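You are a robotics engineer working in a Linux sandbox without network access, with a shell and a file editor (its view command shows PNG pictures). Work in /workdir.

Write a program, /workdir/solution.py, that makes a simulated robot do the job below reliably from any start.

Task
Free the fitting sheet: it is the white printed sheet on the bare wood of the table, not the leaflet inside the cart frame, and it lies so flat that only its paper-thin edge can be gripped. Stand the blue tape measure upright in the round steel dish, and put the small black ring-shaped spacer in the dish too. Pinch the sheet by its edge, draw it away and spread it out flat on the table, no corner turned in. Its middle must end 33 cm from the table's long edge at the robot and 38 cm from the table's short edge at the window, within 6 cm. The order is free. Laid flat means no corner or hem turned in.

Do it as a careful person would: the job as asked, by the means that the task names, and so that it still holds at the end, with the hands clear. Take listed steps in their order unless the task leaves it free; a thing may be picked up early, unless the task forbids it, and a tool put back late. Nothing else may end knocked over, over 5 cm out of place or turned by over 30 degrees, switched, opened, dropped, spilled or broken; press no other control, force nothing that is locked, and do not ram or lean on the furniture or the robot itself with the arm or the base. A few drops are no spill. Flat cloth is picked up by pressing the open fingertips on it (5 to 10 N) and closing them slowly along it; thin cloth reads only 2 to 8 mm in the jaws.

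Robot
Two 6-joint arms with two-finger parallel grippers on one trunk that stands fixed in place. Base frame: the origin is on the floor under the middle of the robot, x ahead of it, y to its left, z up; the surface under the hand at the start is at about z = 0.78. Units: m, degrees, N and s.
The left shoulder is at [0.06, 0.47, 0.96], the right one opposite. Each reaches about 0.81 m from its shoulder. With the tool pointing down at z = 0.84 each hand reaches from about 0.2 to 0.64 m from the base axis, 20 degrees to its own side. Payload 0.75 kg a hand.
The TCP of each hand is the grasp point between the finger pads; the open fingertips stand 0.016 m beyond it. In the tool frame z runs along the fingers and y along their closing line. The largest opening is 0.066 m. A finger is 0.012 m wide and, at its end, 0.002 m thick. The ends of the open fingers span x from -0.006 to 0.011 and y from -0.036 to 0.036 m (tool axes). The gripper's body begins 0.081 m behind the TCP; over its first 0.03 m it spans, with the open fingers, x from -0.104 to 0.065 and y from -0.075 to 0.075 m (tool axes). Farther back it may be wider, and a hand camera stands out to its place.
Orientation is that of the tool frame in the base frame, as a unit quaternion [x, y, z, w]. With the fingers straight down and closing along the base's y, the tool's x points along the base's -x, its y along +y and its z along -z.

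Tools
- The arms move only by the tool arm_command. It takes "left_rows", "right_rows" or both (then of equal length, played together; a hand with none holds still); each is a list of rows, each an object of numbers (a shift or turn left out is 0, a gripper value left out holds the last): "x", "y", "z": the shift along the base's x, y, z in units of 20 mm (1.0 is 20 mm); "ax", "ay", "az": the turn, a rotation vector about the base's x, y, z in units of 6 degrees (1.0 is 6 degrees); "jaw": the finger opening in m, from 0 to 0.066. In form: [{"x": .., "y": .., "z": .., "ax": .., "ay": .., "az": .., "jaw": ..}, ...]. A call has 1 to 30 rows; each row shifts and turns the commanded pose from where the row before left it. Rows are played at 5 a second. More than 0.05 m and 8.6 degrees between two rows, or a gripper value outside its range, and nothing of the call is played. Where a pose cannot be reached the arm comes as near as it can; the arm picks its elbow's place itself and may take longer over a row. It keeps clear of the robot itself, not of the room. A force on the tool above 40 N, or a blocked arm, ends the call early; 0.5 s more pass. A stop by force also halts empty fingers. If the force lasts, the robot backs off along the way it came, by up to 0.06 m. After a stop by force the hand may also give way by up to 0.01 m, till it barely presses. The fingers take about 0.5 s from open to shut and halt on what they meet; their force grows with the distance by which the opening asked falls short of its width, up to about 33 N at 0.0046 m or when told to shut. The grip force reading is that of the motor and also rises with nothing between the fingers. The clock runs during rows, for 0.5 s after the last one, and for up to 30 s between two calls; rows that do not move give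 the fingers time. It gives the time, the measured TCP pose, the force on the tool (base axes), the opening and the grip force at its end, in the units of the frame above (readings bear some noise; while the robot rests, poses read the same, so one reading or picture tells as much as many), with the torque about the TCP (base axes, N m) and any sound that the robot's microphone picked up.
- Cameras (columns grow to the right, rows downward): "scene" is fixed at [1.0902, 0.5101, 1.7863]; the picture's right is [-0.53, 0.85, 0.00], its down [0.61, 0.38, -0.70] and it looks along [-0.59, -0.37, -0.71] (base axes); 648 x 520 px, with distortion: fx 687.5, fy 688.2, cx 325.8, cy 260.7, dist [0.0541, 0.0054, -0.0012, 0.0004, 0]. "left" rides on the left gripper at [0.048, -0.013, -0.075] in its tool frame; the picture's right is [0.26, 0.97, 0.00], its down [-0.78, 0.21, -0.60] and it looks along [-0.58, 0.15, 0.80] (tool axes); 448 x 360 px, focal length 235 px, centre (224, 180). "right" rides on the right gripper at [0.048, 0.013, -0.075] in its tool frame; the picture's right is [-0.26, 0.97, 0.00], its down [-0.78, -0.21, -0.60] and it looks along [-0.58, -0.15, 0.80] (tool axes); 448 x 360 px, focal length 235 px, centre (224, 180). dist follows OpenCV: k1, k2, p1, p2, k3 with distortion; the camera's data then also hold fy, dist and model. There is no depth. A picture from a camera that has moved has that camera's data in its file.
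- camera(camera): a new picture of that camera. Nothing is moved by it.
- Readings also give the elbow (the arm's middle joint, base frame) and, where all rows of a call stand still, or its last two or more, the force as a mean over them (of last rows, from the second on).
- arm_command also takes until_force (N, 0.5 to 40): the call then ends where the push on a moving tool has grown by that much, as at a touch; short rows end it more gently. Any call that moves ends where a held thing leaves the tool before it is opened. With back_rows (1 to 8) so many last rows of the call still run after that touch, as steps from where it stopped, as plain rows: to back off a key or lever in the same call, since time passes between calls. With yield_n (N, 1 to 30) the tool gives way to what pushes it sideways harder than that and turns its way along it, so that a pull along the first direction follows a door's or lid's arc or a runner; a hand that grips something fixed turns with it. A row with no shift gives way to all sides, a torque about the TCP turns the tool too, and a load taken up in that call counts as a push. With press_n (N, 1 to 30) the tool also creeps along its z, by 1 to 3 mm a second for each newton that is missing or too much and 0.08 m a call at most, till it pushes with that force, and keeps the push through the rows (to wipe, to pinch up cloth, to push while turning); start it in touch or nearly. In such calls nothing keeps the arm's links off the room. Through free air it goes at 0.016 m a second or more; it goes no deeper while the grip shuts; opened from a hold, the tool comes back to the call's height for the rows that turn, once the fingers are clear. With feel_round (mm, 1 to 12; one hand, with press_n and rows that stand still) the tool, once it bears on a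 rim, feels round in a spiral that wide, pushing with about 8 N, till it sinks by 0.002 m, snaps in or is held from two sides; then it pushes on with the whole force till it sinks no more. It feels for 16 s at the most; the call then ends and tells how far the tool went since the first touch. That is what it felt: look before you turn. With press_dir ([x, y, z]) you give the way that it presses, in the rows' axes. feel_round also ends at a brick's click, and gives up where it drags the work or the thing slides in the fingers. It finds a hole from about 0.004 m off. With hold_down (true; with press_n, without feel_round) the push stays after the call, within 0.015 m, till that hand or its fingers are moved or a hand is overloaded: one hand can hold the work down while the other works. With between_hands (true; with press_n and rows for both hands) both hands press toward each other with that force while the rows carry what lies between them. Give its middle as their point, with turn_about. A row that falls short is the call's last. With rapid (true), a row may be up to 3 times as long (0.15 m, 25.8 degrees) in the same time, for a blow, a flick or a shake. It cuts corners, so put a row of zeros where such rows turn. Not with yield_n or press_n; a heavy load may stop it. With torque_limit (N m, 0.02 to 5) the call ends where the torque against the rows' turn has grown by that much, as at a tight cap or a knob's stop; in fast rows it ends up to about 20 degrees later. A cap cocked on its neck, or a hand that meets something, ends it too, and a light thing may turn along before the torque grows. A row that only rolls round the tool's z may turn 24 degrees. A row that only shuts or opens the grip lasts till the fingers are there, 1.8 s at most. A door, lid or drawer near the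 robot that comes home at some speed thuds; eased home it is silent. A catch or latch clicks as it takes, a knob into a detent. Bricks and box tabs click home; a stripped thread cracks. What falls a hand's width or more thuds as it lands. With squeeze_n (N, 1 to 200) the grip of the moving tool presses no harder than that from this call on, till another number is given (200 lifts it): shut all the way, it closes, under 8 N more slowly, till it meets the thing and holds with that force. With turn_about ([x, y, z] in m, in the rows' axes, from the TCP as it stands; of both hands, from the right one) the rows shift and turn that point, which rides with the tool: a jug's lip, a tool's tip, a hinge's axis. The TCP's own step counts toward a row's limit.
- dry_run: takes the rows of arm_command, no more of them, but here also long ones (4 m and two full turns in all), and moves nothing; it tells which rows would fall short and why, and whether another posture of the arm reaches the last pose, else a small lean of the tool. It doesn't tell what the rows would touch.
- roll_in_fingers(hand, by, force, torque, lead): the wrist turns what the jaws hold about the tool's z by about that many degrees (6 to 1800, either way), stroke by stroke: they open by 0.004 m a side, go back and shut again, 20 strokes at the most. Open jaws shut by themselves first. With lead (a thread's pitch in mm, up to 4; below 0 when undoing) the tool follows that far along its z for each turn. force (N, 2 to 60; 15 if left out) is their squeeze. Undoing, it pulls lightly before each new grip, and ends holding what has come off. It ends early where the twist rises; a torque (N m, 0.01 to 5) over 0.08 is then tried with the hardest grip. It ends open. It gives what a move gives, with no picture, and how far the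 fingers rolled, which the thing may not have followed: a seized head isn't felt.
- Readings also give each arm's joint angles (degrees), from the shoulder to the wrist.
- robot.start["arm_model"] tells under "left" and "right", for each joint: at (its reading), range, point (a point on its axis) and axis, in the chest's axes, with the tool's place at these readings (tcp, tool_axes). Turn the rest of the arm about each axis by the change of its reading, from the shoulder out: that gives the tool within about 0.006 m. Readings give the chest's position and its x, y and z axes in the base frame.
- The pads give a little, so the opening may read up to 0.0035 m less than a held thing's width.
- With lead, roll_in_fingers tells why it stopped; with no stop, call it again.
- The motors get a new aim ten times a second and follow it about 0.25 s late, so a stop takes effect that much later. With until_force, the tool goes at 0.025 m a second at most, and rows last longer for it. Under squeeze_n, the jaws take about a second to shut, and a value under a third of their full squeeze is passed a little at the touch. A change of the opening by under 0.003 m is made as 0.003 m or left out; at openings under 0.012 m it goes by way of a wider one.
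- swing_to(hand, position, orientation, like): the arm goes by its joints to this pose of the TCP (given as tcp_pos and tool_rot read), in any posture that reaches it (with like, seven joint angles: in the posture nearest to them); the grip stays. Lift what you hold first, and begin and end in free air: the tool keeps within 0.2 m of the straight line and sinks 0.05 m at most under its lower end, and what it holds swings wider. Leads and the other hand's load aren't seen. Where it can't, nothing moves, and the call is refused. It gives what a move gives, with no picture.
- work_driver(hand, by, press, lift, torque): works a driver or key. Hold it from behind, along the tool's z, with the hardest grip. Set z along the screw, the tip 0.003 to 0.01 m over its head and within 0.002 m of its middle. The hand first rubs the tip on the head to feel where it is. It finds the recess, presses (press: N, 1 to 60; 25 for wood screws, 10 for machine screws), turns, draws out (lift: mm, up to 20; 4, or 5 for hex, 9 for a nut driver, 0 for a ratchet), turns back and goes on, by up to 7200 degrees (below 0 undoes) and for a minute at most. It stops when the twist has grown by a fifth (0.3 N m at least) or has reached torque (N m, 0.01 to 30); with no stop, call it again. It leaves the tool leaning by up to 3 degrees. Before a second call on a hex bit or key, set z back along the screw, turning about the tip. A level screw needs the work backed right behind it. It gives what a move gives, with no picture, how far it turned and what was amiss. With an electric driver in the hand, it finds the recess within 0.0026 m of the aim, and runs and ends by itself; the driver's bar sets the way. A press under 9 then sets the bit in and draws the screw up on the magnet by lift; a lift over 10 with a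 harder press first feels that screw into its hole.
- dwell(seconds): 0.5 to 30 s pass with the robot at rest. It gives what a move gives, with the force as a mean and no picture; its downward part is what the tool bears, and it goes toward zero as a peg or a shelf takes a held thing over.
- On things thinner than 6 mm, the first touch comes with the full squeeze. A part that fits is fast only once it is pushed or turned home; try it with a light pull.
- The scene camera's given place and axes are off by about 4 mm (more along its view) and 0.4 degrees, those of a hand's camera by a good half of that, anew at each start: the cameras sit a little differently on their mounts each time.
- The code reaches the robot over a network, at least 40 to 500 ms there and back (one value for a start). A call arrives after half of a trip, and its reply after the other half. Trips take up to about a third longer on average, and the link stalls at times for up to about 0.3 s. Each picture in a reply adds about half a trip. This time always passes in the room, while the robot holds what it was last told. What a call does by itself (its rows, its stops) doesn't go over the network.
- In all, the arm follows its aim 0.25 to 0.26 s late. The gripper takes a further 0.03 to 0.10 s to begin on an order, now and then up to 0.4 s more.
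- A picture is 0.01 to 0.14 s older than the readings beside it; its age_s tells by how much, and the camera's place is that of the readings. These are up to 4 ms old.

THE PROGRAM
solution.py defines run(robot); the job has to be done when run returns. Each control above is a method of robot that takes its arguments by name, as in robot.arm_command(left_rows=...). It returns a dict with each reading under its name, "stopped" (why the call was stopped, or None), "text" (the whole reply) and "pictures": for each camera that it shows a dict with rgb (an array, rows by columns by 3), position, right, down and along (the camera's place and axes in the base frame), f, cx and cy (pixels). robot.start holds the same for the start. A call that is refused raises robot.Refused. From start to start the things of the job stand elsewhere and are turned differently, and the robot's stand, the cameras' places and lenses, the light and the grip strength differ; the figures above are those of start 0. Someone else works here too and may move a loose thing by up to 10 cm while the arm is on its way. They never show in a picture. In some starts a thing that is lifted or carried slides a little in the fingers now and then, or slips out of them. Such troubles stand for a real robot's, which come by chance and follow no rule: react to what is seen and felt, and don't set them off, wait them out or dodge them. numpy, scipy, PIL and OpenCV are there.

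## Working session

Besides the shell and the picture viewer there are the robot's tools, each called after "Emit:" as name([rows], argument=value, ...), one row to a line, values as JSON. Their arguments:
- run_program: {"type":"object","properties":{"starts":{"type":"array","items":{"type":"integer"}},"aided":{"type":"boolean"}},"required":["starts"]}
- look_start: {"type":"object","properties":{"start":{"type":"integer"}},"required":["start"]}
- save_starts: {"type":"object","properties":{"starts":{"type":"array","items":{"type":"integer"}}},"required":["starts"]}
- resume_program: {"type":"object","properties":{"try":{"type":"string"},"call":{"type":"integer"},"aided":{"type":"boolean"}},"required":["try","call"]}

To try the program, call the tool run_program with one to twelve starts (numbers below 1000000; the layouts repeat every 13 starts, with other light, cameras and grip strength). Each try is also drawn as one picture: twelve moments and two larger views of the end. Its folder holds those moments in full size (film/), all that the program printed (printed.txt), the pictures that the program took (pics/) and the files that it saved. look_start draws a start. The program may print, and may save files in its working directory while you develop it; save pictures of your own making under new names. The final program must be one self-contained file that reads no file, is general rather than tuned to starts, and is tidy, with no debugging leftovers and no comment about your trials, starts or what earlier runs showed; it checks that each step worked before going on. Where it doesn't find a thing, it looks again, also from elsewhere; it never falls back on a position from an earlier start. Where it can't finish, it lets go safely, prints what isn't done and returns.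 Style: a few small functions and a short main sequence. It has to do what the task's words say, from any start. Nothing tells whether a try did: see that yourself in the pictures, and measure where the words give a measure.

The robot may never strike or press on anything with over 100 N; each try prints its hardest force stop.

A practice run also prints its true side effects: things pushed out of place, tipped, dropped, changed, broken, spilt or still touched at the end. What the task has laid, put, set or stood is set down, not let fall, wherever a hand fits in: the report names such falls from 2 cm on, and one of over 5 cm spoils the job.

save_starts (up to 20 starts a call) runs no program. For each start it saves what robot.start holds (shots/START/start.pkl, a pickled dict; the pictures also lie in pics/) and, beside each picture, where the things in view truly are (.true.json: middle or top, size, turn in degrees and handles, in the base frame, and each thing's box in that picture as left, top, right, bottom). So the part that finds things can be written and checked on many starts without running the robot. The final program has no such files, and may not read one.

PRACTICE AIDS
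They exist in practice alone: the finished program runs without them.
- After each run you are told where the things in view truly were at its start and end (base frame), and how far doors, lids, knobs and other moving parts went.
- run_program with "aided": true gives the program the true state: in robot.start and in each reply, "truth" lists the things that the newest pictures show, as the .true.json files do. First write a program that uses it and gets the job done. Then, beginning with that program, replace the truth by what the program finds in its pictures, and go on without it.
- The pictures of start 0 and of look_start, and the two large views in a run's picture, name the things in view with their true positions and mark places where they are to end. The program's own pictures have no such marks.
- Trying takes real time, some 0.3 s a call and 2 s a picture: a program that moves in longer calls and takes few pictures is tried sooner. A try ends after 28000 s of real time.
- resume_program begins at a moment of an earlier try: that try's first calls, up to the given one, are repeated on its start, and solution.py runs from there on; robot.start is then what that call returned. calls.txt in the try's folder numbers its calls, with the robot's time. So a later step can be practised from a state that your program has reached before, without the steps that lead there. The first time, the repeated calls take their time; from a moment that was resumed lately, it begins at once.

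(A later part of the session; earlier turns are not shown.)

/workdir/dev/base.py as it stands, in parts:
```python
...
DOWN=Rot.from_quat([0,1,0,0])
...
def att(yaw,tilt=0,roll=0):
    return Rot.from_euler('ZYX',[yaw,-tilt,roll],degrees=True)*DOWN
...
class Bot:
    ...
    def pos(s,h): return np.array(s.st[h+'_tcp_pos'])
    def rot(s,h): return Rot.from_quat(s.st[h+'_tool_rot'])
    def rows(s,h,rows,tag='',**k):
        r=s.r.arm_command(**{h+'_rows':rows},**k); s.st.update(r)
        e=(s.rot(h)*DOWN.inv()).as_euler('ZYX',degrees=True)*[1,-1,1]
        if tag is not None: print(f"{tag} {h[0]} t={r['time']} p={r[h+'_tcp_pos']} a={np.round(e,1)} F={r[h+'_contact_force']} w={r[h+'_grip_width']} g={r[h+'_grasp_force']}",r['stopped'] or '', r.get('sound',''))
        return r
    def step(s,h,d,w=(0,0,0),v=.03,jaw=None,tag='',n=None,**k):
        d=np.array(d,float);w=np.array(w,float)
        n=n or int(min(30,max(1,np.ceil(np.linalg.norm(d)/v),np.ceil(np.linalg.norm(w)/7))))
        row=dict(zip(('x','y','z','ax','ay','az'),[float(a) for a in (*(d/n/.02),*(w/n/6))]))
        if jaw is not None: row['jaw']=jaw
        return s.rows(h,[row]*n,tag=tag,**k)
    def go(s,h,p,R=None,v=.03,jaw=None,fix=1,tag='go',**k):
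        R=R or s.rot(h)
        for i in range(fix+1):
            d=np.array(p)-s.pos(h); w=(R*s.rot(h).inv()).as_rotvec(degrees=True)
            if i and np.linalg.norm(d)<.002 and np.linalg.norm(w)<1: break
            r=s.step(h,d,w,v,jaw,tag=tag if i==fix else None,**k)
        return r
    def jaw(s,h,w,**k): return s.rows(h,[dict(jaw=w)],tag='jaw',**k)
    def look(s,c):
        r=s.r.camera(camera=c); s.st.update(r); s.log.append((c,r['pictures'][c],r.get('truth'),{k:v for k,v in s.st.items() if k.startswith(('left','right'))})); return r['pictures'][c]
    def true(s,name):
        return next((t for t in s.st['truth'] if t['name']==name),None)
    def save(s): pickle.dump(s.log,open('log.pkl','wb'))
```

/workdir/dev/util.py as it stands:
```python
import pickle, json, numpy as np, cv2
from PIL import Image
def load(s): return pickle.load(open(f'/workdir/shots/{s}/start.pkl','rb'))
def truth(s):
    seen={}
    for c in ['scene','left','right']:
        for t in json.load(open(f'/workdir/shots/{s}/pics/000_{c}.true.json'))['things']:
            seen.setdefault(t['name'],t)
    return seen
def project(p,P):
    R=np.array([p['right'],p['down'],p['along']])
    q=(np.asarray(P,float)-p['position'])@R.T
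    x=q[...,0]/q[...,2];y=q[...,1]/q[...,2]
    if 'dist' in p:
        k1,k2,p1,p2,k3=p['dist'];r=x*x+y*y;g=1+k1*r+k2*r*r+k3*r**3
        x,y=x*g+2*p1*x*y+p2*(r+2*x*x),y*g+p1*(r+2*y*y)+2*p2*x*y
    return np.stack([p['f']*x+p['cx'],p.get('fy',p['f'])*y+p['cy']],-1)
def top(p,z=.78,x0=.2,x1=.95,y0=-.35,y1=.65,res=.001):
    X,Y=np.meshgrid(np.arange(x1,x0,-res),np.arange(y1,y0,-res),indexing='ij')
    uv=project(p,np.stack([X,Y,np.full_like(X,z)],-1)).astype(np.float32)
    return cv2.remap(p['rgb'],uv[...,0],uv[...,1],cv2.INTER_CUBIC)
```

```bash
cd /workdir; head -42 runs/003_start0/printed.txt
```

```text
go r t=2.3 p=[0.3303, -0.3293, 1.0024] a=[20.  -0.9  0.7] F=[13.1, 7.5, 4.3] w=0.0661 g=0.0  
go l t=5.6 p=[0.4468, 0.1002, 0.9189] a=[42.2  0.3  0. ] F=[-17.2, 15.3, -2.2] w=0.0661 g=0.0  
go l t=7.7 p=[0.4481, 0.0997, 0.8744] a=[42.2 -0.1 -0.1] F=[2.9, -2.8, 5.3] w=0.0661 g=0.0  
jaw l t=11.0 p=[0.4462, 0.0999, 0.8247] a=[41.9  0.1 -0. ] F=[-3.0, 2.5, 5.0] w=0.0316 g=32.8  
go l t=12.5 p=[0.4418, 0.1045, 0.8346] a=[42.  -0.1  2.7] F=[-5.3, 5.7, -9.7] w=0.0316 g=32.9  
go l t=14.9 p=[0.4312, 0.0191, 0.8639] a=[50.2  0.3 -0.5] F=[0.9, 0.7, 1.9] w=0.0316 g=33.4  
go l t=17.1 p=[0.4278, 0.02, 0.833] a=[49.8 -0.2  0.2] F=[-14.9, 17.4, -1.7] w=0.0316 g=33.5  
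down l t=17.9 p=[0.428, 0.0204, 0.8287] a=[49.8 -0.   0.5] F=[-5.4, 5.6, 1.2] w=0.0316 g=33.1  
down l t=18.8 p=[0.4283, 0.02, 0.8258] a=[49.8  0.   0.4] F=[-6.0, 6.6, 3.1] w=0.0316 g=33.0  
down l t=19.6 p=[0.4301, 0.0192, 0.8256] a=[49.8 -0.3 -0. ] F=[16.4, -18.9, 11.5] w=0.0316 g=32.9  
down l t=20.5 p=[0.4304, 0.0191, 0.8254] a=[49.7 -0.2 -0.2] F=[15.9, -17.7, 12.3] w=0.0316 g=32.7  
down l t=21.3 p=[0.4304, 0.019, 0.8255] a=[49.7 -0.3 -0.6] F=[13.1, -16.7, 15.5] w=0.0316 g=33.4  
jaw l t=23.0 p=[0.4308, 0.0196, 0.8267] a=[49.5 -0.1 -0.6] F=[-9.6, 12.9, -1.2] w=0.0516 g=0.1  
go l t=24.8 p=[0.4314, 0.0194, 0.9167] a=[49.7 -0.1  0. ] F=[-14.0, 15.8, -2.8] w=0.0516 g=0.0  
go l t=27.9 p=[0.3325, 0.2961, 1.0015] a=[-19.8  -1.5  -0.6] F=[12.5, -7.2, 1.8] w=0.0516 g=0.0  
{'name': 'tape measure', 'centre': [0.429, 0.022, 0.814], 'size': [0.072, 0.032, 0.067], 'yaw': -130.0, 'tilt': 1, 'foot_top_z': [0.78, 0.847]}
go r t=32.3 p=[0.4305, 0.0229, 0.92] a=[49.7 15.5  0.2] F=[-20.7, -27.4, -6.0] w=0.0661 g=0.1  
go r t=34.4 p=[0.4283, 0.0217, 0.8706] a=[50.4 15.1 -0.1] F=[7.7, 10.4, 5.9] w=0.0661 g=0.1  
go r t=36.9 p=[0.4282, 0.0207, 0.8213] a=[49.9 14.9 -0.1] F=[6.7, 8.8, 4.3] w=0.0661 g=0.0  
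jaw r t=39.0 p=[0.429, 0.0219, 0.821] a=[49.9 15.3 -0.1] F=[13.3, 18.8, 8.2] w=0.0316 g=32.8  
go r t=40.9 p=[0.4245, 0.016, 0.8555] a=[49.8 11.5 -0.3] F=[-2.6, -3.6, -11.1] w=0.0316 g=33.2  
go r t=45.5 p=[0.3914, -0.1244, 0.8834] a=[-44.2  15.9  -0.7] F=[11.9, 17.5, -1.6] w=0.0 g=25.6  
go r t=48.0 p=[0.393, -0.1288, 0.8454] a=[-45.4  14.7   0.4] F=[1.5, 3.4, 5.5] w=0.0 g=25.1  
down r t=48.8 p=[0.3933, -0.1286, 0.8413] a=[-45.2  14.7   0.5] F=[3.7, 4.6, 4.6] w=0.0 g=25.8  
down r t=49.6 p=[0.3926, -0.1292, 0.837] a=[-45.4  14.7   0.6] F=[2.9, 4.9, 6.0] w=0.0 g=26.2  
down r t=50.5 p=[0.393, -0.1292, 0.8322] a=[-45.5  14.7   0.6] F=[3.4, 4.5, 5.1] w=0.0 g=25.3  
down r t=51.3 p=[0.3927, -0.1291, 0.8282] a=[-45.4  14.7   0.6] F=[4.2, 3.6, 5.3] w=0.0 g=26.0  
down r t=52.1 p=[0.393, -0.1287, 0.8241] a=[-45.4  14.7   0.6] F=[4.3, 5.0, 5.8] w=0.0 g=25.5  
jaw r t=53.8 p=[0.3929, -0.1283, 0.8236] a=[-45.4  14.6   0.6] F=[-3.6, -4.2, 0.5] w=0.02 g=0.0  
go r t=55.6 p=[0.3916, -0.1311, 0.9086] a=[-44.6  15.3  -2.1] F=[-1.8, -1.8, -9.4] w=0.02 g=0.1  
{'name': 'tape measure', 'centre': [0.41, -0.042, 0.822], 'size': [0.072, 0.032, 0.067], 'yaw': -173.0, 'tilt': 1, 'foot_top_z': [0.788, 0.855]}
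{'name': 'wheel spacer', 'centre': [0.372, 0.059, 0.791], 'size': [0.024, 0.024, 0.022], 'yaw': -141.0, 'tilt': 0, 'foot_top_z': [0.78, 0.802]}
go r t=60.5 p=[0.3712, 0.0592, 0.8987] a=[59.7 12.7  0.2] F=[20.2, 33.4, 2.4] w=0.0658 g=0.1  
go r t=62.8 p=[0.3713, 0.0578, 0.8549] a=[59.5 15.6 -0.3] F=[-6.3, -11.0, -4.3] w=0.0658 g=0.1  
go r t=65.5 p=[0.3721, 0.059, 0.7987] a=[59.3 15.4  0.1] F=[0.2, -0.5, 3.6] w=0.0658 g=0.1  
jaw r t=67.0 p=[0.3719, 0.0584, 0.7978] a=[59.4 15.3  0.1] F=[-1.7, -1.1, 3.9] w=0.0215 g=33.0  
go r t=69.7 p=[0.3721, 0.0596, 0.8899] a=[59.2 14.9  0.1] F=[-2.8, -5.4, -9.0] w=0.0215 g=33.2  
go r t=71.6 p=[0.3033, -0.0953, 0.9123] a=[59.  16.3  0.1] F=[9.3, 13.5, -1.4] w=0.0215 g=32.9  
go r t=72.6 p=[0.3032, -0.096, 0.9036] a=[59.  18.4  0. ] F=[1.5, 4.3, 6.3] w=0.0215 g=33.0  
go r t=75.1 p=[0.3578, -0.1635, 0.8889] a=[45.1 14.9  0. ] F=[3.2, 2.8, 3.0] w=0.0215 g=33.0  
go r t=77.8 p=[0.3565, -0.1639, 0.8213] a=[44.8 14.7  0. ] F=[-0.5, -3.0, 8.7] w=0.0215 g=33.0  
down r t=78.6 p=[0.3573, -0.1629, 0.8212] a=[44.8 15.   0. ] F=[-3.7, -6.4, 13.0] w=0.0215 g=32.9  
```

View /workdir/runs/003_start0/film.png

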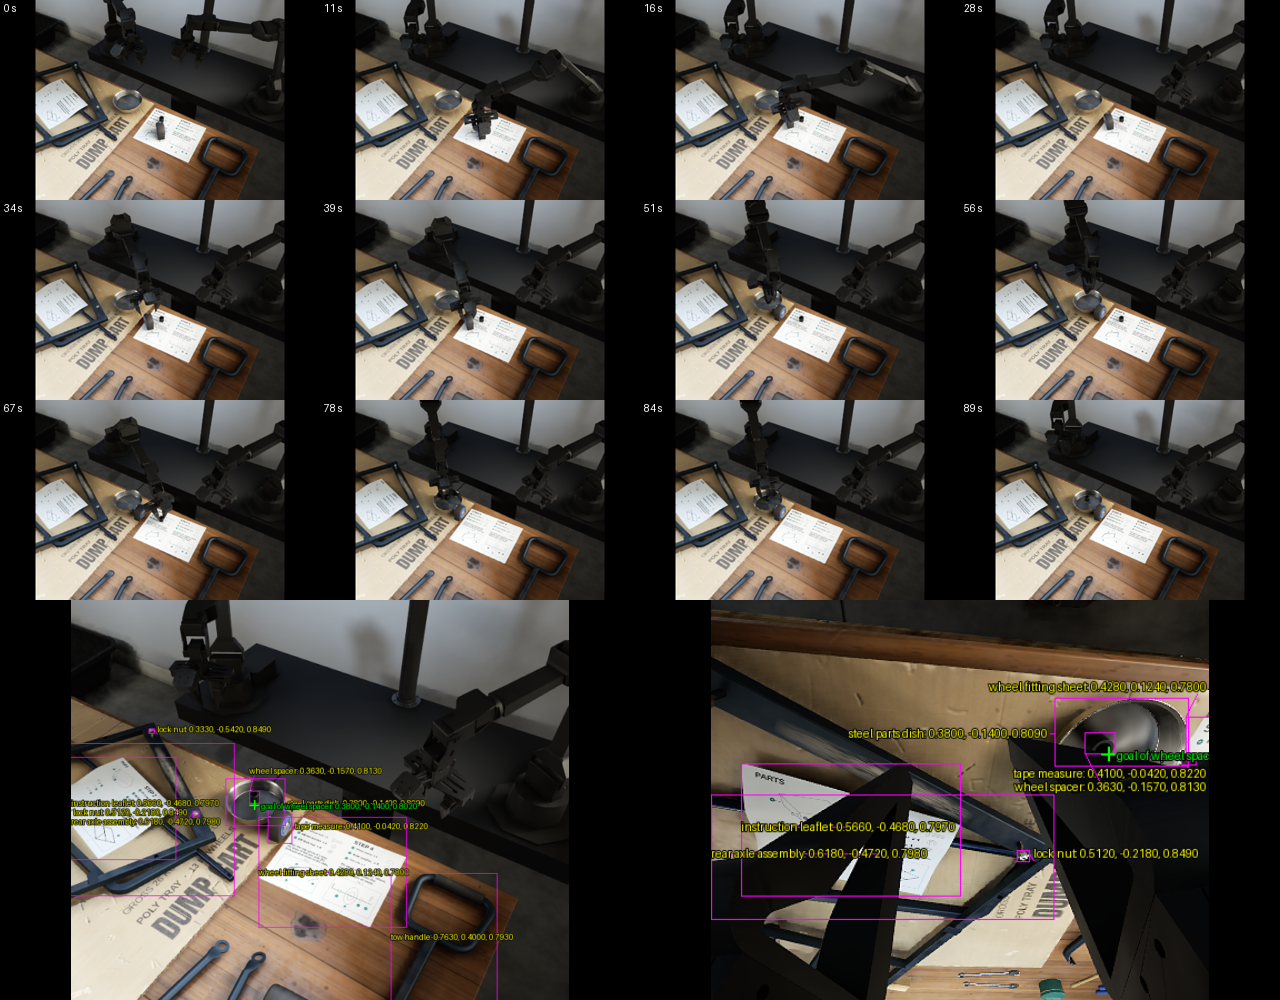

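```bash
cd /workdir; sed -n 28,48p runs/003_start0/calls.txt; sed -i 's/        if tag is not None: print/        if tag is not None or r["stopped"]: print/' dev/base.py
cat > solution.py <<'E'
import sys; sys.path.insert(0,'/workdir/dev')
from base import *
def run(robot):
    b=Bot(robot)
    try: main(b)
    finally: b.save()
def xyz(p,z): return np.array([p[0],p[1],z])
def main(b):
    h='right'
    print(b.st['text'])
    b.go(h,xyz(b.pos(h),.895),v=.015,fix=2)
    p0=b.pos(h)
    for i in range(6):
        r=b.step(h,[-.006,-.025,0],[0,0,-15]); b.look(h); print(b.true('tape measure'))
        if r['stopped']: print(r['text'])
E
```

```text
28 28.1 s camera
29 31.5 s arm_command
30 32.3 s arm_command
31 32.5 s camera
32 33.6 s arm_command
33 34.4 s arm_command
34 34.5 s camera
35 36.0 s arm_command
36 36.9 s arm_command
37 37.0 s camera
38 39.0 s arm_command
39 39.2 s camera
40 40.9 s arm_command
41 43.9 s arm_command
42 45.5 s arm_command
43 45.6 s camera
44 46.9 s arm_command
45 48.0 s arm_command
46 48.8 s arm_command
47 49.6 s arm_command
48 50.5 s arm_command
```

Emit:
resume_program(try="003_start0", call=40, aided=true)

```text
start 0: the program ran to its end; ended at 53 s after 15 calls; force stops 1, the hardest at 40 N; side effects: tape measure was let fall 5 cm into its place; picture: runs/004_start0/film.png
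truly, at the start (base frame, m): tape measure middle [0.447, 0.099, 0.814], turned -138.0 degrees; parts dish top [0.38, -0.14, 0.802], turned 90.0 degrees; wheel spacer middle [0.373, 0.06, 0.791], turned -141.0 degrees; wheel fitting sheet middle [0.415, 0.135, 0.78], its own corners [[0.533, 0.001, 0.78], [0.513, 0.284, 0.78], [0.297, 0.269, 0.78], [0.317, -0.014, 0.78]], 100% lying open; assembly table right end top [0.61, 0.14, 0.78], turned 90.0 degrees; steel parts dish middle [0.38, -0.14, 0.809], turned 90.0 degrees; lock nut middle [0.512, -0.218, 0.849], turned 90.0 degrees
truly, at the end (base frame, m): tape measure middle [0.405, -0.038, 0.822], turned -162.0 degrees; parts dish top [0.379, -0.141, 0.802], turned 91.0 degrees; wheel spacer middle [0.372, 0.059, 0.791], turned -141.0 degrees; wheel fitting sheet middle [0.414, 0.134, 0.78], its own corners [[0.532, 0.001, 0.78], [0.511, 0.284, 0.78], [0.296, 0.268, 0.78], [0.317, -0.015, 0.78]], 100% lying open; assembly table right end top [0.61, 0.14, 0.78], turned 90.0 degrees; steel parts dish middle [0.379, -0.141, 0.809], turned 91.0 degrees; lock nut middle [0.512, -0.218, 0.849], turned 90.0 degrees; tow handle middle [0.763, 0.4, 0.793], turned 90.0 degrees; instruction leaflet middle [0.566, -0.468, 0.797], its own corners [[0.63, -0.634, 0.79], [0.707, -0.361, 0.788], [0.501, -0.303, 0.806], [0.424, -0.576, 0.801]], 100% lying open; rear axle assembly middle [0.618, -0.472, 0.798], turned 80.0 degrees; lock nut middle [0.333, -0.542, 0.849], turned 90.0 degrees
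5] w=0.0316 g=32.9  
 r t=45.5 p=[0.4181, -0.0108, 0.8763] a=[35.2  9.7 -1.2] F=[20.7, 26.4, -3.7] w=0.0316 g=33.4  
{'name': 'tape measure', 'centre': [0.418, -0.012, 0.868], 'size': [0.072, 0.032, 0.067], 'yaw': -145.0, 'tilt': 6, 'foot_top_z': [0.83, 0.905]}
 r t=47.0 p=[0.4128, -0.0349, 0.8805] a=[20.3 10.4 -1.9] F=[18.0, 23.8, -1.6] w=0.0325 g=0.8  
{'name': 'tape measure', 'centre': [0.405, -0.036, 0.822], 'size': [0.072, 0.032, 0.067], 'yaw': -162.0, 'tilt': 3, 'foot_top_z': [0.787, 0.857]}
 r t=48.2 p=[0.4126, -0.0373, 0.8847] a=[18.6 11.1 -1.7] F=[2.0, 2.5, -0.1] w=0.0 g=25.7 stopped in row 1 (right hand): the held thing left the tool; the commanded pose is now the measured one 
{'name': 'tape measure', 'centre': [0.405, -0.038, 0.822], 'size': [0.072, 0.032, 0.067], 'yaw': -162.0, 'tilt': 1, 'foot_top_z': [0.788, 0.855]}
time: 48.2
left_tcp_pos: [0.3303, 0.2985, 1.0013]
left_tool_rot: [0.172, 0.985, -0.003, -0.015]
left_contact_force: [2.8, -1.2, 2.3]
left_wrist_torque: [0.12, 0.25, -0.02]
left_grip_width: 0.0516
left_grasp_force: 0.0
left_joint angles: [31.8, -5.2, 0.0, 107.3, 0.9, 79.4, 11.8]
left_elbow: [0.087, 0.4531, 1.264]
right_tcp_pos: [0.4126, -0.0373, 0.8847]
right_tool_rot: [-0.159, 0.982, 0.001, 0.098]
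right_contact_force: [2.0, 2.5, -0.1]
right_wrist_torque: [-0.05, 0.06, -0.05]
right_grip_width: 0.0
right_grasp_force: 25.7
right_joint angles: [53.6, 39.9, 0.0, 63.8, -8.3, 68.3, 37.6]
right_elbow: [0.2011, -0.278, 1.1523]
right joints allow a turn about the tool's z of: [130.0, -210.0]
chest position: [0.0001, -0.0, 0.9599]
chest axes: [[1.0, 0.0, 0.0], [0.0, 1.0, 0.0], [0.0, 0.0, 1.0]]
stops so far: 1, the hardest at 40 N
stopped in row 1 (right hand): the held thing left the tool; the commanded pose is now the measured one
 r t=49.7 p=[0.405, -0.0615, 0.8734] a=[ 4.8 10.6 -2.9] F=[15.6, 21.0, -1.1] w=0.0 g=25.7  
{'name': 'tape measure', 'centre': [0.405, -0.038, 0.822], 'size': [0.072, 0.032, 0.067], 'yaw': -162.0, 'tilt': 1, 'foot_top_z': [0.788, 0.855]}
 r t=51.1 p=[0.3997, -0.0846, 0.8757] a=[-10.3  11.2  -2.9] F=[11.0, 15.9, -2.5] w=0.0 g=26.0  
{'name': 'tape measure', 'centre': [0.405, -0.038, 0.822], 'size': [0.072, 0.032, 0.067], 'yaw': -162.0, 'tilt': 1, 'foot_top_z': [0.788, 0.855]}
 r t=52.6 p=[0.3949, -0.1085, 0.8765] a=[-25.1  11.7  -3. ] F=[12.7, 16.3, -2.6] w=0.0 g=25.5  
{'name': 'tape measure', 'centre': [0.405, -0.038, 0.822], 'size': [0.072, 0.032, 0.067], 'yaw': -162.0, 'tilt': 1, 'foot_top_z': [0.788, 0.855]}
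```

```bash
cd /workdir; grep -n -E "^(go|None| r)" runs/004_start0/printed.txt | head -5; tail -3 runs/003_start0/calls.txt; cd dev; python3 - <<'E'
from util import *
log=pickle.load(open('../runs/003_start0/log.pkl','rb'))
print([c for c,*_ in log])
sel=[0,1,2,3,8,9,10,11,16,17,18,20]
ims=[log[i][1]['rgb'] for i in sel if log[i][0]!='scene']
while len(ims)<12: ims.append(ims[0]*0)
Image.fromarray(np.vstack([np.hstack(ims[i:i+4]) for i in (0,4,8)])).save('../view/a.png')
E
```

```text
21:None r t=43.5 p=[0.4254, 0.017, 0.9007] a=[49.9 11.9 -0.3] F=[-12.3, -15.8, -5.4] w=0.0316 g=33.2 stopped in row 1 (right hand): the force on the tool passed its limit at 40 N (the readings are from after the stop); the commanded pose is now the measured one 
22:go r t=44.3 p=[0.425, 0.0162, 0.8949] a=[49.9 11.8 -0.3] F=[9.4, 14.0, 2.5] w=0.0316 g=32.9  
23: r t=45.5 p=[0.4181, -0.0108, 0.8763] a=[35.2  9.7 -1.2] F=[20.7, 26.4, -3.7] w=0.0316 g=33.4  
25: r t=47.0 p=[0.4128, -0.0349, 0.8805] a=[20.3 10.4 -1.9] F=[18.0, 23.8, -1.6] w=0.0325 g=0.8  
27: r t=48.2 p=[0.4126, -0.0373, 0.8847] a=[18.6 11.1 -1.7] F=[2.0, 2.5, -0.1] w=0.0 g=25.7 stopped in row 1 (right hand): the held thing left the tool; the commanded pose is now the measured one 
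85 88.1 s arm_command
86 88.2 s camera
87 89.1 s arm_command
['left', 'left', 'left', 'left', 'left', 'left', 'left', 'scene', 'right', 'right', 'right', 'right', 'right', 'right', 'right', 'scene', 'right', 'right', 'right', 'right', 'right', 'right', 'right', 'scene']
```

View /workdir/view/a.png

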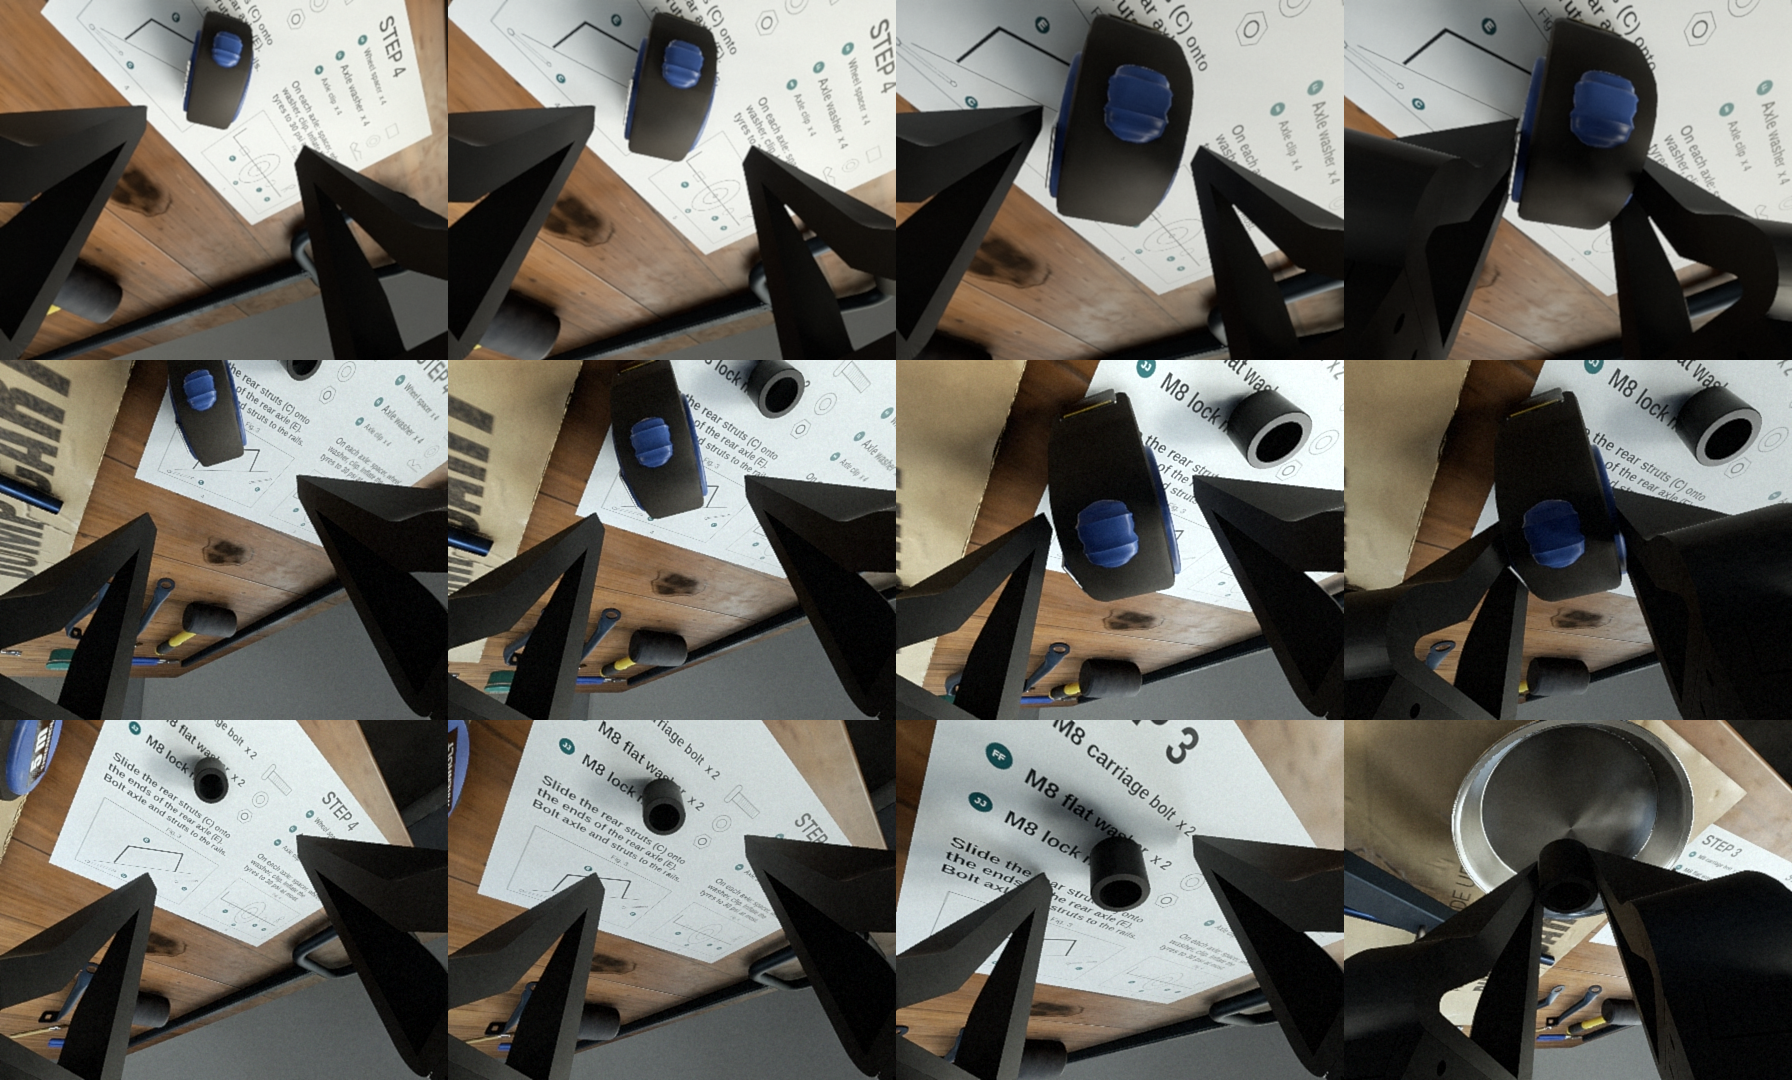

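```bash
cd /workdir; cat >> dev/base.py <<'E'
def xyz(p,z): return np.array([p[0],p[1],z])
def sheet(b,cam='scene'):
    b.look(cam); t=b.true('wheel fitting sheet'); print('   sheet',t and (t['centre'],t['own_corners'],t['top_z'],t['lies_open'])); return t
def wrapped(main):
    def run(robot):
        b=Bot(robot)
        try: main(b)
        finally: b.save()
    return run
E
cat > dev/mont.py <<'E'
import sys; sys.path.insert(0,'/workdir/dev')
from util import *
run=sys.argv[1]; sel=eval(sys.argv[2]) if len(sys.argv)>2 else None; nc=int(sys.argv[3]) if len(sys.argv)>3 else 4
log=pickle.load(open(f'/workdir/runs/{run}/log.pkl','rb'))
ims=[]
for i in (sel or range(len(log))):
    c,p=log[i][:2]; im=p['rgb']
    if c=='scene':
        u,v=project(p,[.47,.12,.8]).astype(int); u=np.clip(u,168,648-168); v=np.clip(v,135,520-135)
        im=im[v-135:v+135,u-168:u+168]
    im=cv2.resize(im,(400,320),interpolation=cv2.INTER_AREA); cv2.putText(im,str(i),(4,20),0,.7,(0,255,0),2); ims.append(im)
while len(ims)%nc: ims.append(ims[0]*0)
Image.fromarray(np.vstack([np.hstack(ims[i:i+nc]) for i in range(0,len(ims),nc)])).save('/workdir/view/a.png')
E
cat > solution.py <<'E'
import sys; sys.path.insert(0,'/workdir/dev')
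from base import *
@wrapped
def run(b):
    h='left'
    t=sheet(b); C=np.array(t['own_corners'])
    e=C[1]+(C[2]-C[1])*.2
    b.go(h,xyz(e,.83),att(4),jaw=.066,fix=2)
    b.go(h,xyz(e,.80),att(4),v=.01)
    b.look(h)
    r=b.step(h,[0,0,0],n=10,press_n=7); print(r['text'].split('chest axes')[1])
    b.look(h)
    r=b.rows(h,[dict(jaw=float(w)) for w in np.linspace(.066,.03,10)],press_n=7); sheet(b,h)
    r=b.rows(h,[dict(jaw=float(w)) for w in np.linspace(.03,.0,10)]+[dict(jaw=0.)]*3,press_n=7); sheet(b,h); sheet(b)
    b.step(h,[0,0,.03],v=.005); sheet(b,h); sheet(b)
    b.step(h,[.05,0,0],v=.005); sheet(b,h); sheet(b)
E
```

```text
(no output)
```

Emit:
resume_program(try="003_start0", call=87, aided=true)

```text
start 0: the program ran to its end; ended at 109 s after 20 calls; force stops 0; side effects: tape measure was dropped, not set down; tape measure was let fall 5 cm into its place; picture: runs/005_start0/film.png
truly, at the start (base frame, m): tape measure middle [0.447, 0.099, 0.814], turned -138.0 degrees; parts dish top [0.38, -0.14, 0.802], turned 90.0 degrees; wheel spacer middle [0.373, 0.06, 0.791], turned -141.0 degrees; wheel fitting sheet middle [0.415, 0.135, 0.78], its own corners [[0.533, 0.001, 0.78], [0.513, 0.284, 0.78], [0.297, 0.269, 0.78], [0.317, -0.014, 0.78]], 100% lying open; assembly table right end top [0.61, 0.14, 0.78], turned 90.0 degrees; steel parts dish middle [0.38, -0.14, 0.809], turned 90.0 degrees; lock nut middle [0.512, -0.218, 0.849], turned 90.0 degrees
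truly, at the end (base frame, m): tape measure middle [0.41, -0.042, 0.822], turned -173.0 degrees; parts dish top [0.38, -0.14, 0.802], turned 89.0 degrees; wheel spacer middle [0.363, -0.157, 0.813], turned -158.0 degrees; wheel fitting sheet middle [0.43, 0.138, 0.78], its own corners [[0.554, 0.01, 0.78], [0.52, 0.292, 0.78], [0.305, 0.266, 0.78], [0.339, -0.016, 0.78]], 100% lying open; assembly table right end top [0.61, 0.14, 0.78], turned 90.0 degrees; tow handle middle [0.763, 0.4, 0.793], turned 90.0 degrees; lock nut middle [0.333, -0.542, 0.849], turned 90.0 degrees; rubber mallet middle [0.9, 0.245, 0.809], turned -177.0 degrees; lock nut middle [0.512, -0.218, 0.849], turned 90.0 degrees; steel parts dish middle [0.38, -0.14, 0.809], turned 89.0 degrees; left rear strut middle [0.824, 0.119, 0.785], turned 123.0 degrees; instruction leaflet middle [0.566, -0.468, 0.797], its own corners [[0.63, -0.634, 0.79], [0.707, -0.361, 0.788], [0.501, -0.303, 0.806], [0.424, -0.576, 0.801]], 100% lying open; rear axle assembly middle [0.618, -0.472, 0.798], turned 80.0 degrees; right rear strut middle [0.845, 0.033, 0.785], turned -122.0 degrees
   sheet ([0.428, 0.124, 0.78], [[0.547, -0.009, 0.78], [0.524, 0.274, 0.78], [0.309, 0.257, 0.78], [0.331, -0.026, 0.78]], 0.78, 1.0)
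go l t=93.2 p=[0.4835, 0.2704, 0.8299] a=[ 4.2  0.2 -0.2] F=[-4.9, 2.4, 2.1] w=0.0658 g=0.0  
go l t=95.7 p=[0.4813, 0.2708, 0.7989] a=[3.9 0.1 0.2] F=[-0.1, 1.0, 3.5] w=0.0658 g=0.0  
 l t=98.5 p=[0.4823, 0.2695, 0.797] a=[ 3.8  0.6 -0.4] F=[2.3, -0.9, 11.9] w=0.0655 g=0.1  
: [[1.0, 0.0, 0.0003], [0.0, 1.0, 0.0001], [-0.0003, -0.0001, 1.0]]
 l t=101.4 p=[0.482, 0.2667, 0.7968] a=[ 4.   0.7 -0.4] F=[1.1, -1.7, 12.7] w=0.0304 g=1.2  
   sheet ([0.43, 0.136, 0.78], [[0.552, 0.006, 0.78], [0.523, 0.288, 0.78], [0.308, 0.266, 0.78], [0.337, -0.017, 0.78]], 0.78, 1.0)
 l t=103.3 p=[0.4819, 0.2674, 0.7971] a=[ 4.   0.6 -0.4] F=[-7.2, 3.7, 1.4] w=0.0203 g=0.1 stopped in row 4 (left hand): the held thing left the tool; the commanded pose is now the measured one 
   sheet ([0.431, 0.138, 0.78], [[0.553, 0.008, 0.78], [0.523, 0.291, 0.78], [0.308, 0.267, 0.78], [0.338, -0.015, 0.78]], 0.78, 1.0)
   sheet ([0.431, 0.138, 0.78], [[0.553, 0.008, 0.78], [0.523, 0.29, 0.78], [0.308, 0.267, 0.78], [0.338, -0.015, 0.78]], 0.78, 1.0)
 l t=105.6 p=[0.4776, 0.2693, 0.8129] a=[ 4.  -0.7  0.4] F=[-1.5, 0.8, -8.5] w=0.0203 g=0.1  
   sheet ([0.43, 0.138, 0.78], [[0.554, 0.01, 0.78], [0.52, 0.292, 0.78], [0.305, 0.266, 0.78], [0.339, -0.016, 0.78]], 0.78, 1.0)
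   sheet ([0.43, 0.138, 0.78], [[0.554, 0.01, 0.78], [0.52, 0.292, 0.78], [0.305, 0.266, 0.78], [0.339, -0.016, 0.78]], 0.78, 1.0)
 l t=108.7 p=[0.5301, 0.2649, 0.8295] a=[ 4.   1.1 -0.6] F=[-18.4, 6.9, 0.8] w=0.0203 g=0.1  
   sheet ([0.43, 0.138, 0.78], [[0.554, 0.01, 0.78], [0.52, 0.292, 0.78], [0.305, 0.266, 0.78], [0.339, -0.016, 0.78]], 0.78, 1.0)
   sheet ([0.43, 0.138, 0.78], [[0.554, 0.01, 0.78], [0.52, 0.292, 0.78], [0.305, 0.266, 0.78], [0.339, -0.016, 0.78]], 0.78, 1.0)
```

```bash
cd /workdir; python3 dev/mont.py 005_start0 "[1,2,3,4,5,6,7,8]"
```

```text
(no output)
```

View /workdir/view/a.png

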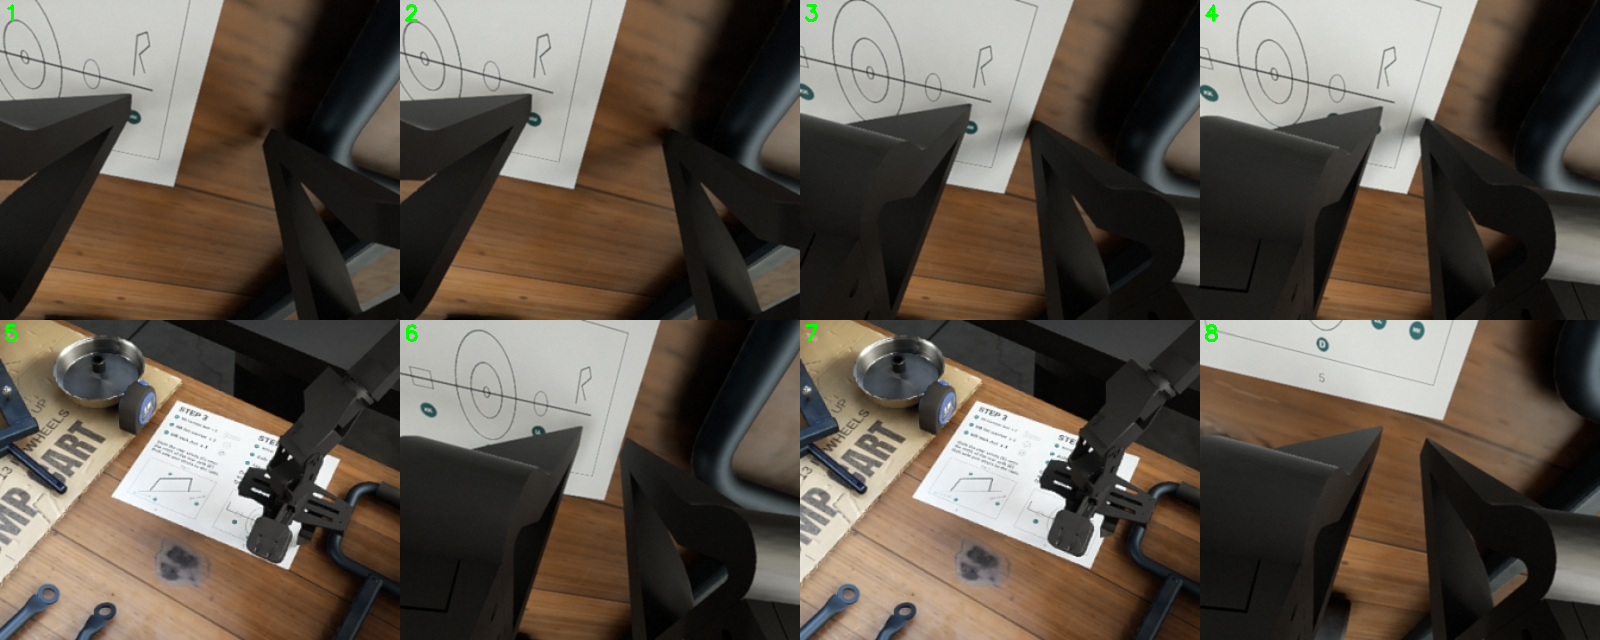

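```bash
cd /workdir; cat > solution.py <<'E'
import sys; sys.path.insert(0,'/workdir/dev')
from base import *
def trial(b,h,along,inset,yaw,roll,press,w0=.066):
    b.look('scene'); t=b.true('wheel fitting sheet'); C=np.array(t['own_corners'])
    n=(C[0]-C[1])/np.linalg.norm(C[0]-C[1]); e=C[1]+(C[2]-C[1])*along+n*inset
    y0=np.degrees(np.arctan2(*(C[1]-C[2])[1::-1]))
    print('TRIAL',along,inset,yaw,roll,press,w0)
    R=att(y0+yaw,0,roll)
    b.go(h,xyz(e,.83),R,jaw=w0,fix=2,tag=None)
    b.go(h,xyz(e,.803),R,v=.01,tag=None)
    b.step(h,[0,0,0],n=10,press_n=press,tag=None)
    for i in range(4):
        w=b.st[h+'_grip_width']
        r=b.rows(h,[dict(jaw=float(a)) for a in np.linspace(w,.0,int(w/.003)+2)[1:]]+[dict(jaw=0.)]*3,press_n=press)
        if not r['stopped']: break
    b.look(h)
    b.go(h,xyz(b.pos(h),.83),v=.005,fix=1); t=sheet(b,h)
    b.go(h,xyz(b.pos(h),.803),v=.005,fix=0,tag=None); b.jaw(h,.04); b.go(h,xyz(b.pos(h),.85),fix=0,tag=None)
@wrapped
def run(b):
    h='left'
    trial(b,h,.3,.0,0,-4,8)
    trial(b,h,.3,.015,-90,0,8)
    trial(b,h,.3,.01,0,-2,15)
E
```

```text
(no output)
```

Emit:
resume_program(try="003_start0", call=87, aided=true)

```text
start 0: the program ran to its end; ended at 164 s after 44 calls; force stops 0; side effects: tape measure was dropped, not set down; tape measure was let fall 5 cm into its place; picture: runs/006_start0/film.png
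truly, at the start (base frame, m): tape measure middle [0.447, 0.099, 0.814], turned -138.0 degrees; parts dish top [0.38, -0.14, 0.802], turned 90.0 degrees; wheel spacer middle [0.373, 0.06, 0.791], turned -141.0 degrees; wheel fitting sheet middle [0.415, 0.135, 0.78], its own corners [[0.533, 0.001, 0.78], [0.513, 0.284, 0.78], [0.297, 0.269, 0.78], [0.317, -0.014, 0.78]], 100% lying open; assembly table right end top [0.61, 0.14, 0.78], turned 90.0 degrees; steel parts dish middle [0.38, -0.14, 0.809], turned 90.0 degrees; lock nut middle [0.512, -0.218, 0.849], turned 90.0 degrees
truly, at the end (base frame, m): tape measure middle [0.41, -0.042, 0.822], turned -173.0 degrees; parts dish top [0.38, -0.14, 0.802], turned 89.0 degrees; wheel spacer middle [0.363, -0.157, 0.813], turned -158.0 degrees; wheel fitting sheet middle [0.416, 0.126, 0.785], its own corners [[0.545, 0.005, 0.793], [0.483, 0.274, 0.82], [0.291, 0.251, 0.78], [0.333, -0.03, 0.78]], 100% lying open; assembly table right end top [0.61, 0.14, 0.78], turned 90.0 degrees; tow handle middle [0.763, 0.4, 0.793], turned 90.0 degrees; lock nut middle [0.333, -0.542, 0.849], turned 90.0 degrees; lock nut middle [0.512, -0.218, 0.849], turned 90.0 degrees; steel parts dish middle [0.38, -0.14, 0.809], turned 89.0 degrees; instruction leaflet middle [0.566, -0.468, 0.797], its own corners [[0.63, -0.634, 0.79], [0.707, -0.361, 0.788], [0.501, -0.303, 0.806], [0.424, -0.576, 0.801]], 100% lying open; rubber mallet middle [0.9, 0.245, 0.809], turned -177.0 degrees; rear axle assembly middle [0.618, -0.472, 0.798], turned 80.0 degrees; left rear strut middle [0.824, 0.119, 0.785], turned 123.0 degrees
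TRIAL 0.3 0.0 0 -4 8 0.066
 l t=102.7 p=[0.461, 0.2782, 0.7962] a=[ 4.9 -0.3 -3.4] F=[-3.3, 7.1, 14.3] w=0.0 g=26.0  
go l t=106.7 p=[0.4598, 0.2752, 0.8283] a=[ 4.6 -0.6 -3.2] F=[1.7, -0.7, -8.5] w=0.0 g=25.9  
   sheet ([0.428, 0.124, 0.78], [[0.547, -0.009, 0.78], [0.524, 0.274, 0.78], [0.309, 0.257, 0.78], [0.331, -0.026, 0.78]], 0.78, 1.0)
jaw l t=110.0 p=[0.4671, 0.2727, 0.8231] a=[ 4.5  1.7 -4.4] F=[-0.5, -1.1, 5.0] w=0.04 g=0.0  
TRIAL 0.3 0.015 -90 0 8 0.066
 l t=125.6 p=[0.4653, 0.2537, 0.797] a=[-85.2   0.4   0.9] F=[5.4, -1.5, 12.8] w=0.0 g=26.0  
go l t=129.6 p=[0.4647, 0.2518, 0.8281] a=[-85.4   0.3   0.2] F=[1.3, -1.1, -8.3] w=0.0 g=25.8  
   sheet ([0.394, 0.122, 0.78], [[0.515, -0.009, 0.78], [0.487, 0.274, 0.78], [0.272, 0.253, 0.78], [0.3, -0.03, 0.78]], 0.78, 1.0)
jaw l t=133.1 p=[0.4717, 0.248, 0.8243] a=[-85.5   1.9   2.4] F=[6.2, -3.3, 0.9] w=0.04 g=0.1  
TRIAL 0.3 0.01 0 -2 15 0.066
 l t=147.1 p=[0.424, 0.2582, 0.7969] a=[ 5.5  0.5 -2.2] F=[1.3, -0.7, 2.8] w=0.0313 g=0.0 stopped in row 12 (left hand): the held thing left the tool; the commanded pose is now the measured one 
 l t=155.6 p=[0.4294, 0.2525, 0.7969] a=[ 5.5  2.1 -3.4] F=[-6.0, 1.7, 17.0] w=0.0017 g=14.7  
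go l t=159.6 p=[0.4305, 0.2543, 0.8285] a=[ 5.7  1.9 -3.1] F=[0.2, 0.2, -8.7] w=0.0017 g=14.2  
   sheet ([0.409, 0.139, 0.793], [[0.536, 0.017, 0.78], [0.473, 0.259, 0.86], [0.289, 0.268, 0.796], [0.322, -0.014, 0.78]], 0.86, 1.0)
jaw l t=162.7 p=[0.4375, 0.2492, 0.8216] a=[ 5.9  3.8 -4.7] F=[3.3, -1.8, 6.0] w=0.0397 g=0.0
```

```bash
cd /workdir; python3 dev/mont.py 006_start0 "[1,2,4,5,7,8]" 6
```

```text
(no output)
```

View /workdir/view/a.png

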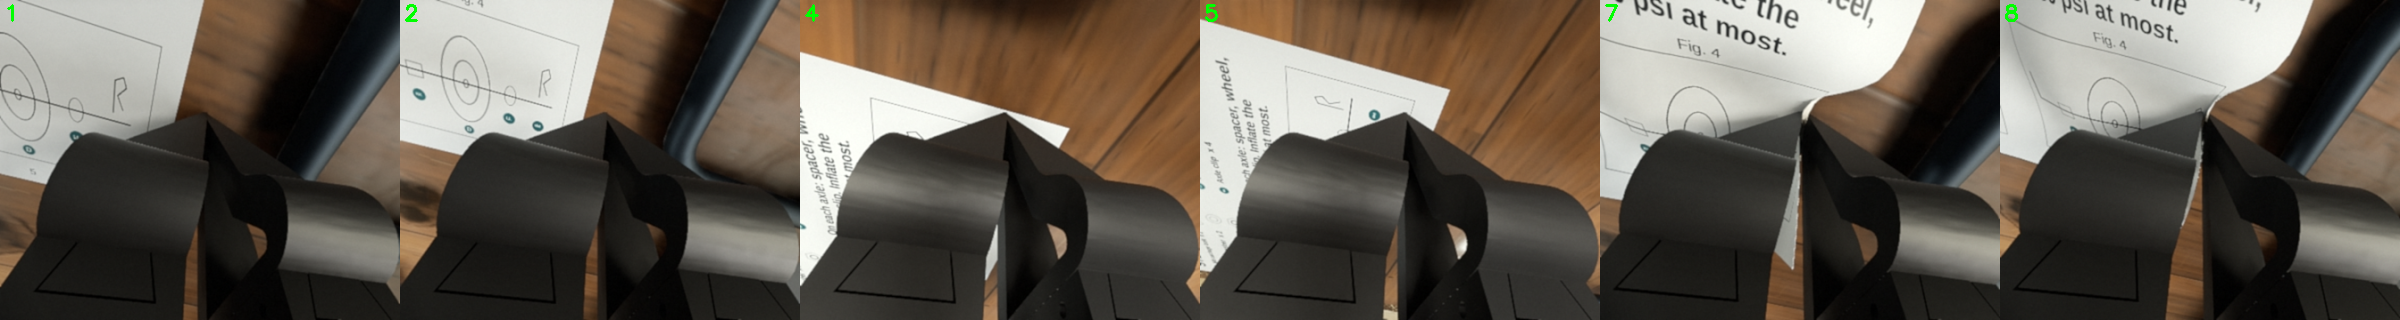

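```bash
cd /workdir; cat > solution.py <<'E'
import sys; sys.path.insert(0,'/workdir/dev')
from base import *
@wrapped
def run(b):
    h='left'
    for p in ([.47,.13,.98],[.44,.06,.89],[.44,.2,.89],[.36,.06,.89],[.36,.2,.89]):
        b.go(h,p,att(-10,-15),jaw=.066,tag=None); b.look(h)
    e=[.42,.23]
    b.go(h,xyz(e,.83),att(4),fix=2,tag=None); b.look(h)
    b.go(h,xyz(e,.805),att(4),v=.01,tag=None); b.look(h)
    for press in (8,15):
        r0=0
        for roll in (0,3,6,3,0,-3,-6,-3,0):
            b.step(h,[0,0,0],[roll-r0,0,0],n=5,press_n=press,tag=None); r0=roll
            r=b.step(h,[0,0,0],n=5,press_n=press,tag=None); b.look(h)
            e=(b.rot(h)*DOWN.inv()).as_euler('ZYX',degrees=True)
            print(press,roll,round(e[2],2),b.pos(h),r['left_contact_force'][2],r['left_wrist_torque'],r['stopped'] or '')
E
```

```text
(no output)
```

Emit:
resume_program(try="003_start0", call=87, aided=true)

```text
start 0: the program ran to its end; ended at 171 s after 76 calls; force stops 0; side effects: tape measure was dropped, not set down; tape measure was let fall 5 cm into its place; picture: runs/007_start0/film.png
truly, at the start (base frame, m): tape measure middle [0.447, 0.099, 0.814], turned -138.0 degrees; parts dish top [0.38, -0.14, 0.802], turned 90.0 degrees; wheel spacer middle [0.373, 0.06, 0.791], turned -141.0 degrees; wheel fitting sheet middle [0.415, 0.135, 0.78], its own corners [[0.533, 0.001, 0.78], [0.513, 0.284, 0.78], [0.297, 0.269, 0.78], [0.317, -0.014, 0.78]], 100% lying open; assembly table right end top [0.61, 0.14, 0.78], turned 90.0 degrees; steel parts dish middle [0.38, -0.14, 0.809], turned 90.0 degrees; lock nut middle [0.512, -0.218, 0.849], turned 90.0 degrees
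truly, at the end (base frame, m): tape measure middle [0.41, -0.042, 0.822], turned -173.0 degrees; parts dish top [0.38, -0.14, 0.802], turned 89.0 degrees; wheel spacer middle [0.363, -0.157, 0.813], turned -158.0 degrees; wheel fitting sheet middle [0.431, 0.12, 0.78], its own corners [[0.549, -0.014, 0.78], [0.529, 0.269, 0.78], [0.313, 0.254, 0.78], [0.333, -0.029, 0.78]], 100% lying open; assembly table right end top [0.61, 0.14, 0.78], turned 90.0 degrees; tow handle middle [0.763, 0.4, 0.793], turned 90.0 degrees; lock nut middle [0.333, -0.542, 0.849], turned 90.0 degrees; lock nut middle [0.512, -0.218, 0.849], turned 90.0 degrees; steel parts dish middle [0.38, -0.14, 0.809], turned 89.0 degrees; instruction leaflet middle [0.566, -0.468, 0.797], its own corners [[0.63, -0.634, 0.79], [0.707, -0.361, 0.788], [0.501, -0.303, 0.806], [0.424, -0.576, 0.801]], 100% lying open; rubber mallet middle [0.9, 0.245, 0.809], turned -177.0 degrees; rear axle assembly middle [0.618, -0.472, 0.798], turned 80.0 degrees; left rear strut middle [0.824, 0.119, 0.785], turned 123.0 degrees
8 0 -0.59 [0.4225 0.2286 0.7975] 11.3 [-0.37, -0.17, -0.09] 
8 3 1.92 [0.4221 0.2278 0.7988] 11.1 [-0.65, -0.28, 0.02] 
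8 6 4.79 [0.4224 0.2265 0.8006] 12.1 [-0.73, -0.24, 0.03] 
8 3 2.73 [0.4224 0.2271 0.7991] 13.5 [-0.13, 0.3, -0.07] 
8 0 -0.24 [0.4228 0.2282 0.7975] 15.1 [-0.14, 0.36, -0.15] 
8 -3 -3.09 [0.423  0.2292 0.7976] 15.3 [0.93, 0.45, -0.06] 
8 -6 -5.84 [0.423  0.2305 0.7993] 13.7 [0.86, 0.45, -0.06] 
8 -3 -3.91 [0.4228 0.2297 0.7983] 11.1 [0.12, -0.26, 0.06] 
8 0 -1.05 [0.4224 0.2285 0.7972] 11.3 [-0.69, -0.29, 0.04] 
15 0 -1.05 [0.423  0.228  0.7968] 19.4 [-0.5, 0.21, 0.01] 
15 3 1.46 [0.4232 0.2267 0.7985] 19.4 [-0.85, -0.17, -0.13] 
15 6 4.32 [0.4231 0.2256 0.8   ] 19.4 [-0.87, -0.05, -0.12] 
15 3 2.15 [0.4238 0.226  0.7991] 19.4 [-0.32, 0.24, -0.19] 
15 0 -0.6 [0.4242 0.2269 0.7972] 19.0 [-0.25, 0.35, -0.14] 
15 -3 -3.23 [0.4245 0.2277 0.7977] 18.3 [0.95, 0.24, -0.02] 
15 -6 -6.09 [0.4247 0.2291 0.7995] 18.8 [0.96, 0.31, -0.08] 
15 -3 -4.26 [0.4247 0.2281 0.7982] 21.0 [0.52, -0.07, 0.09] 
15 0 -1.64 [0.4243 0.2269 0.7967] 19.0 [-0.65, -0.21, 0.05]
```

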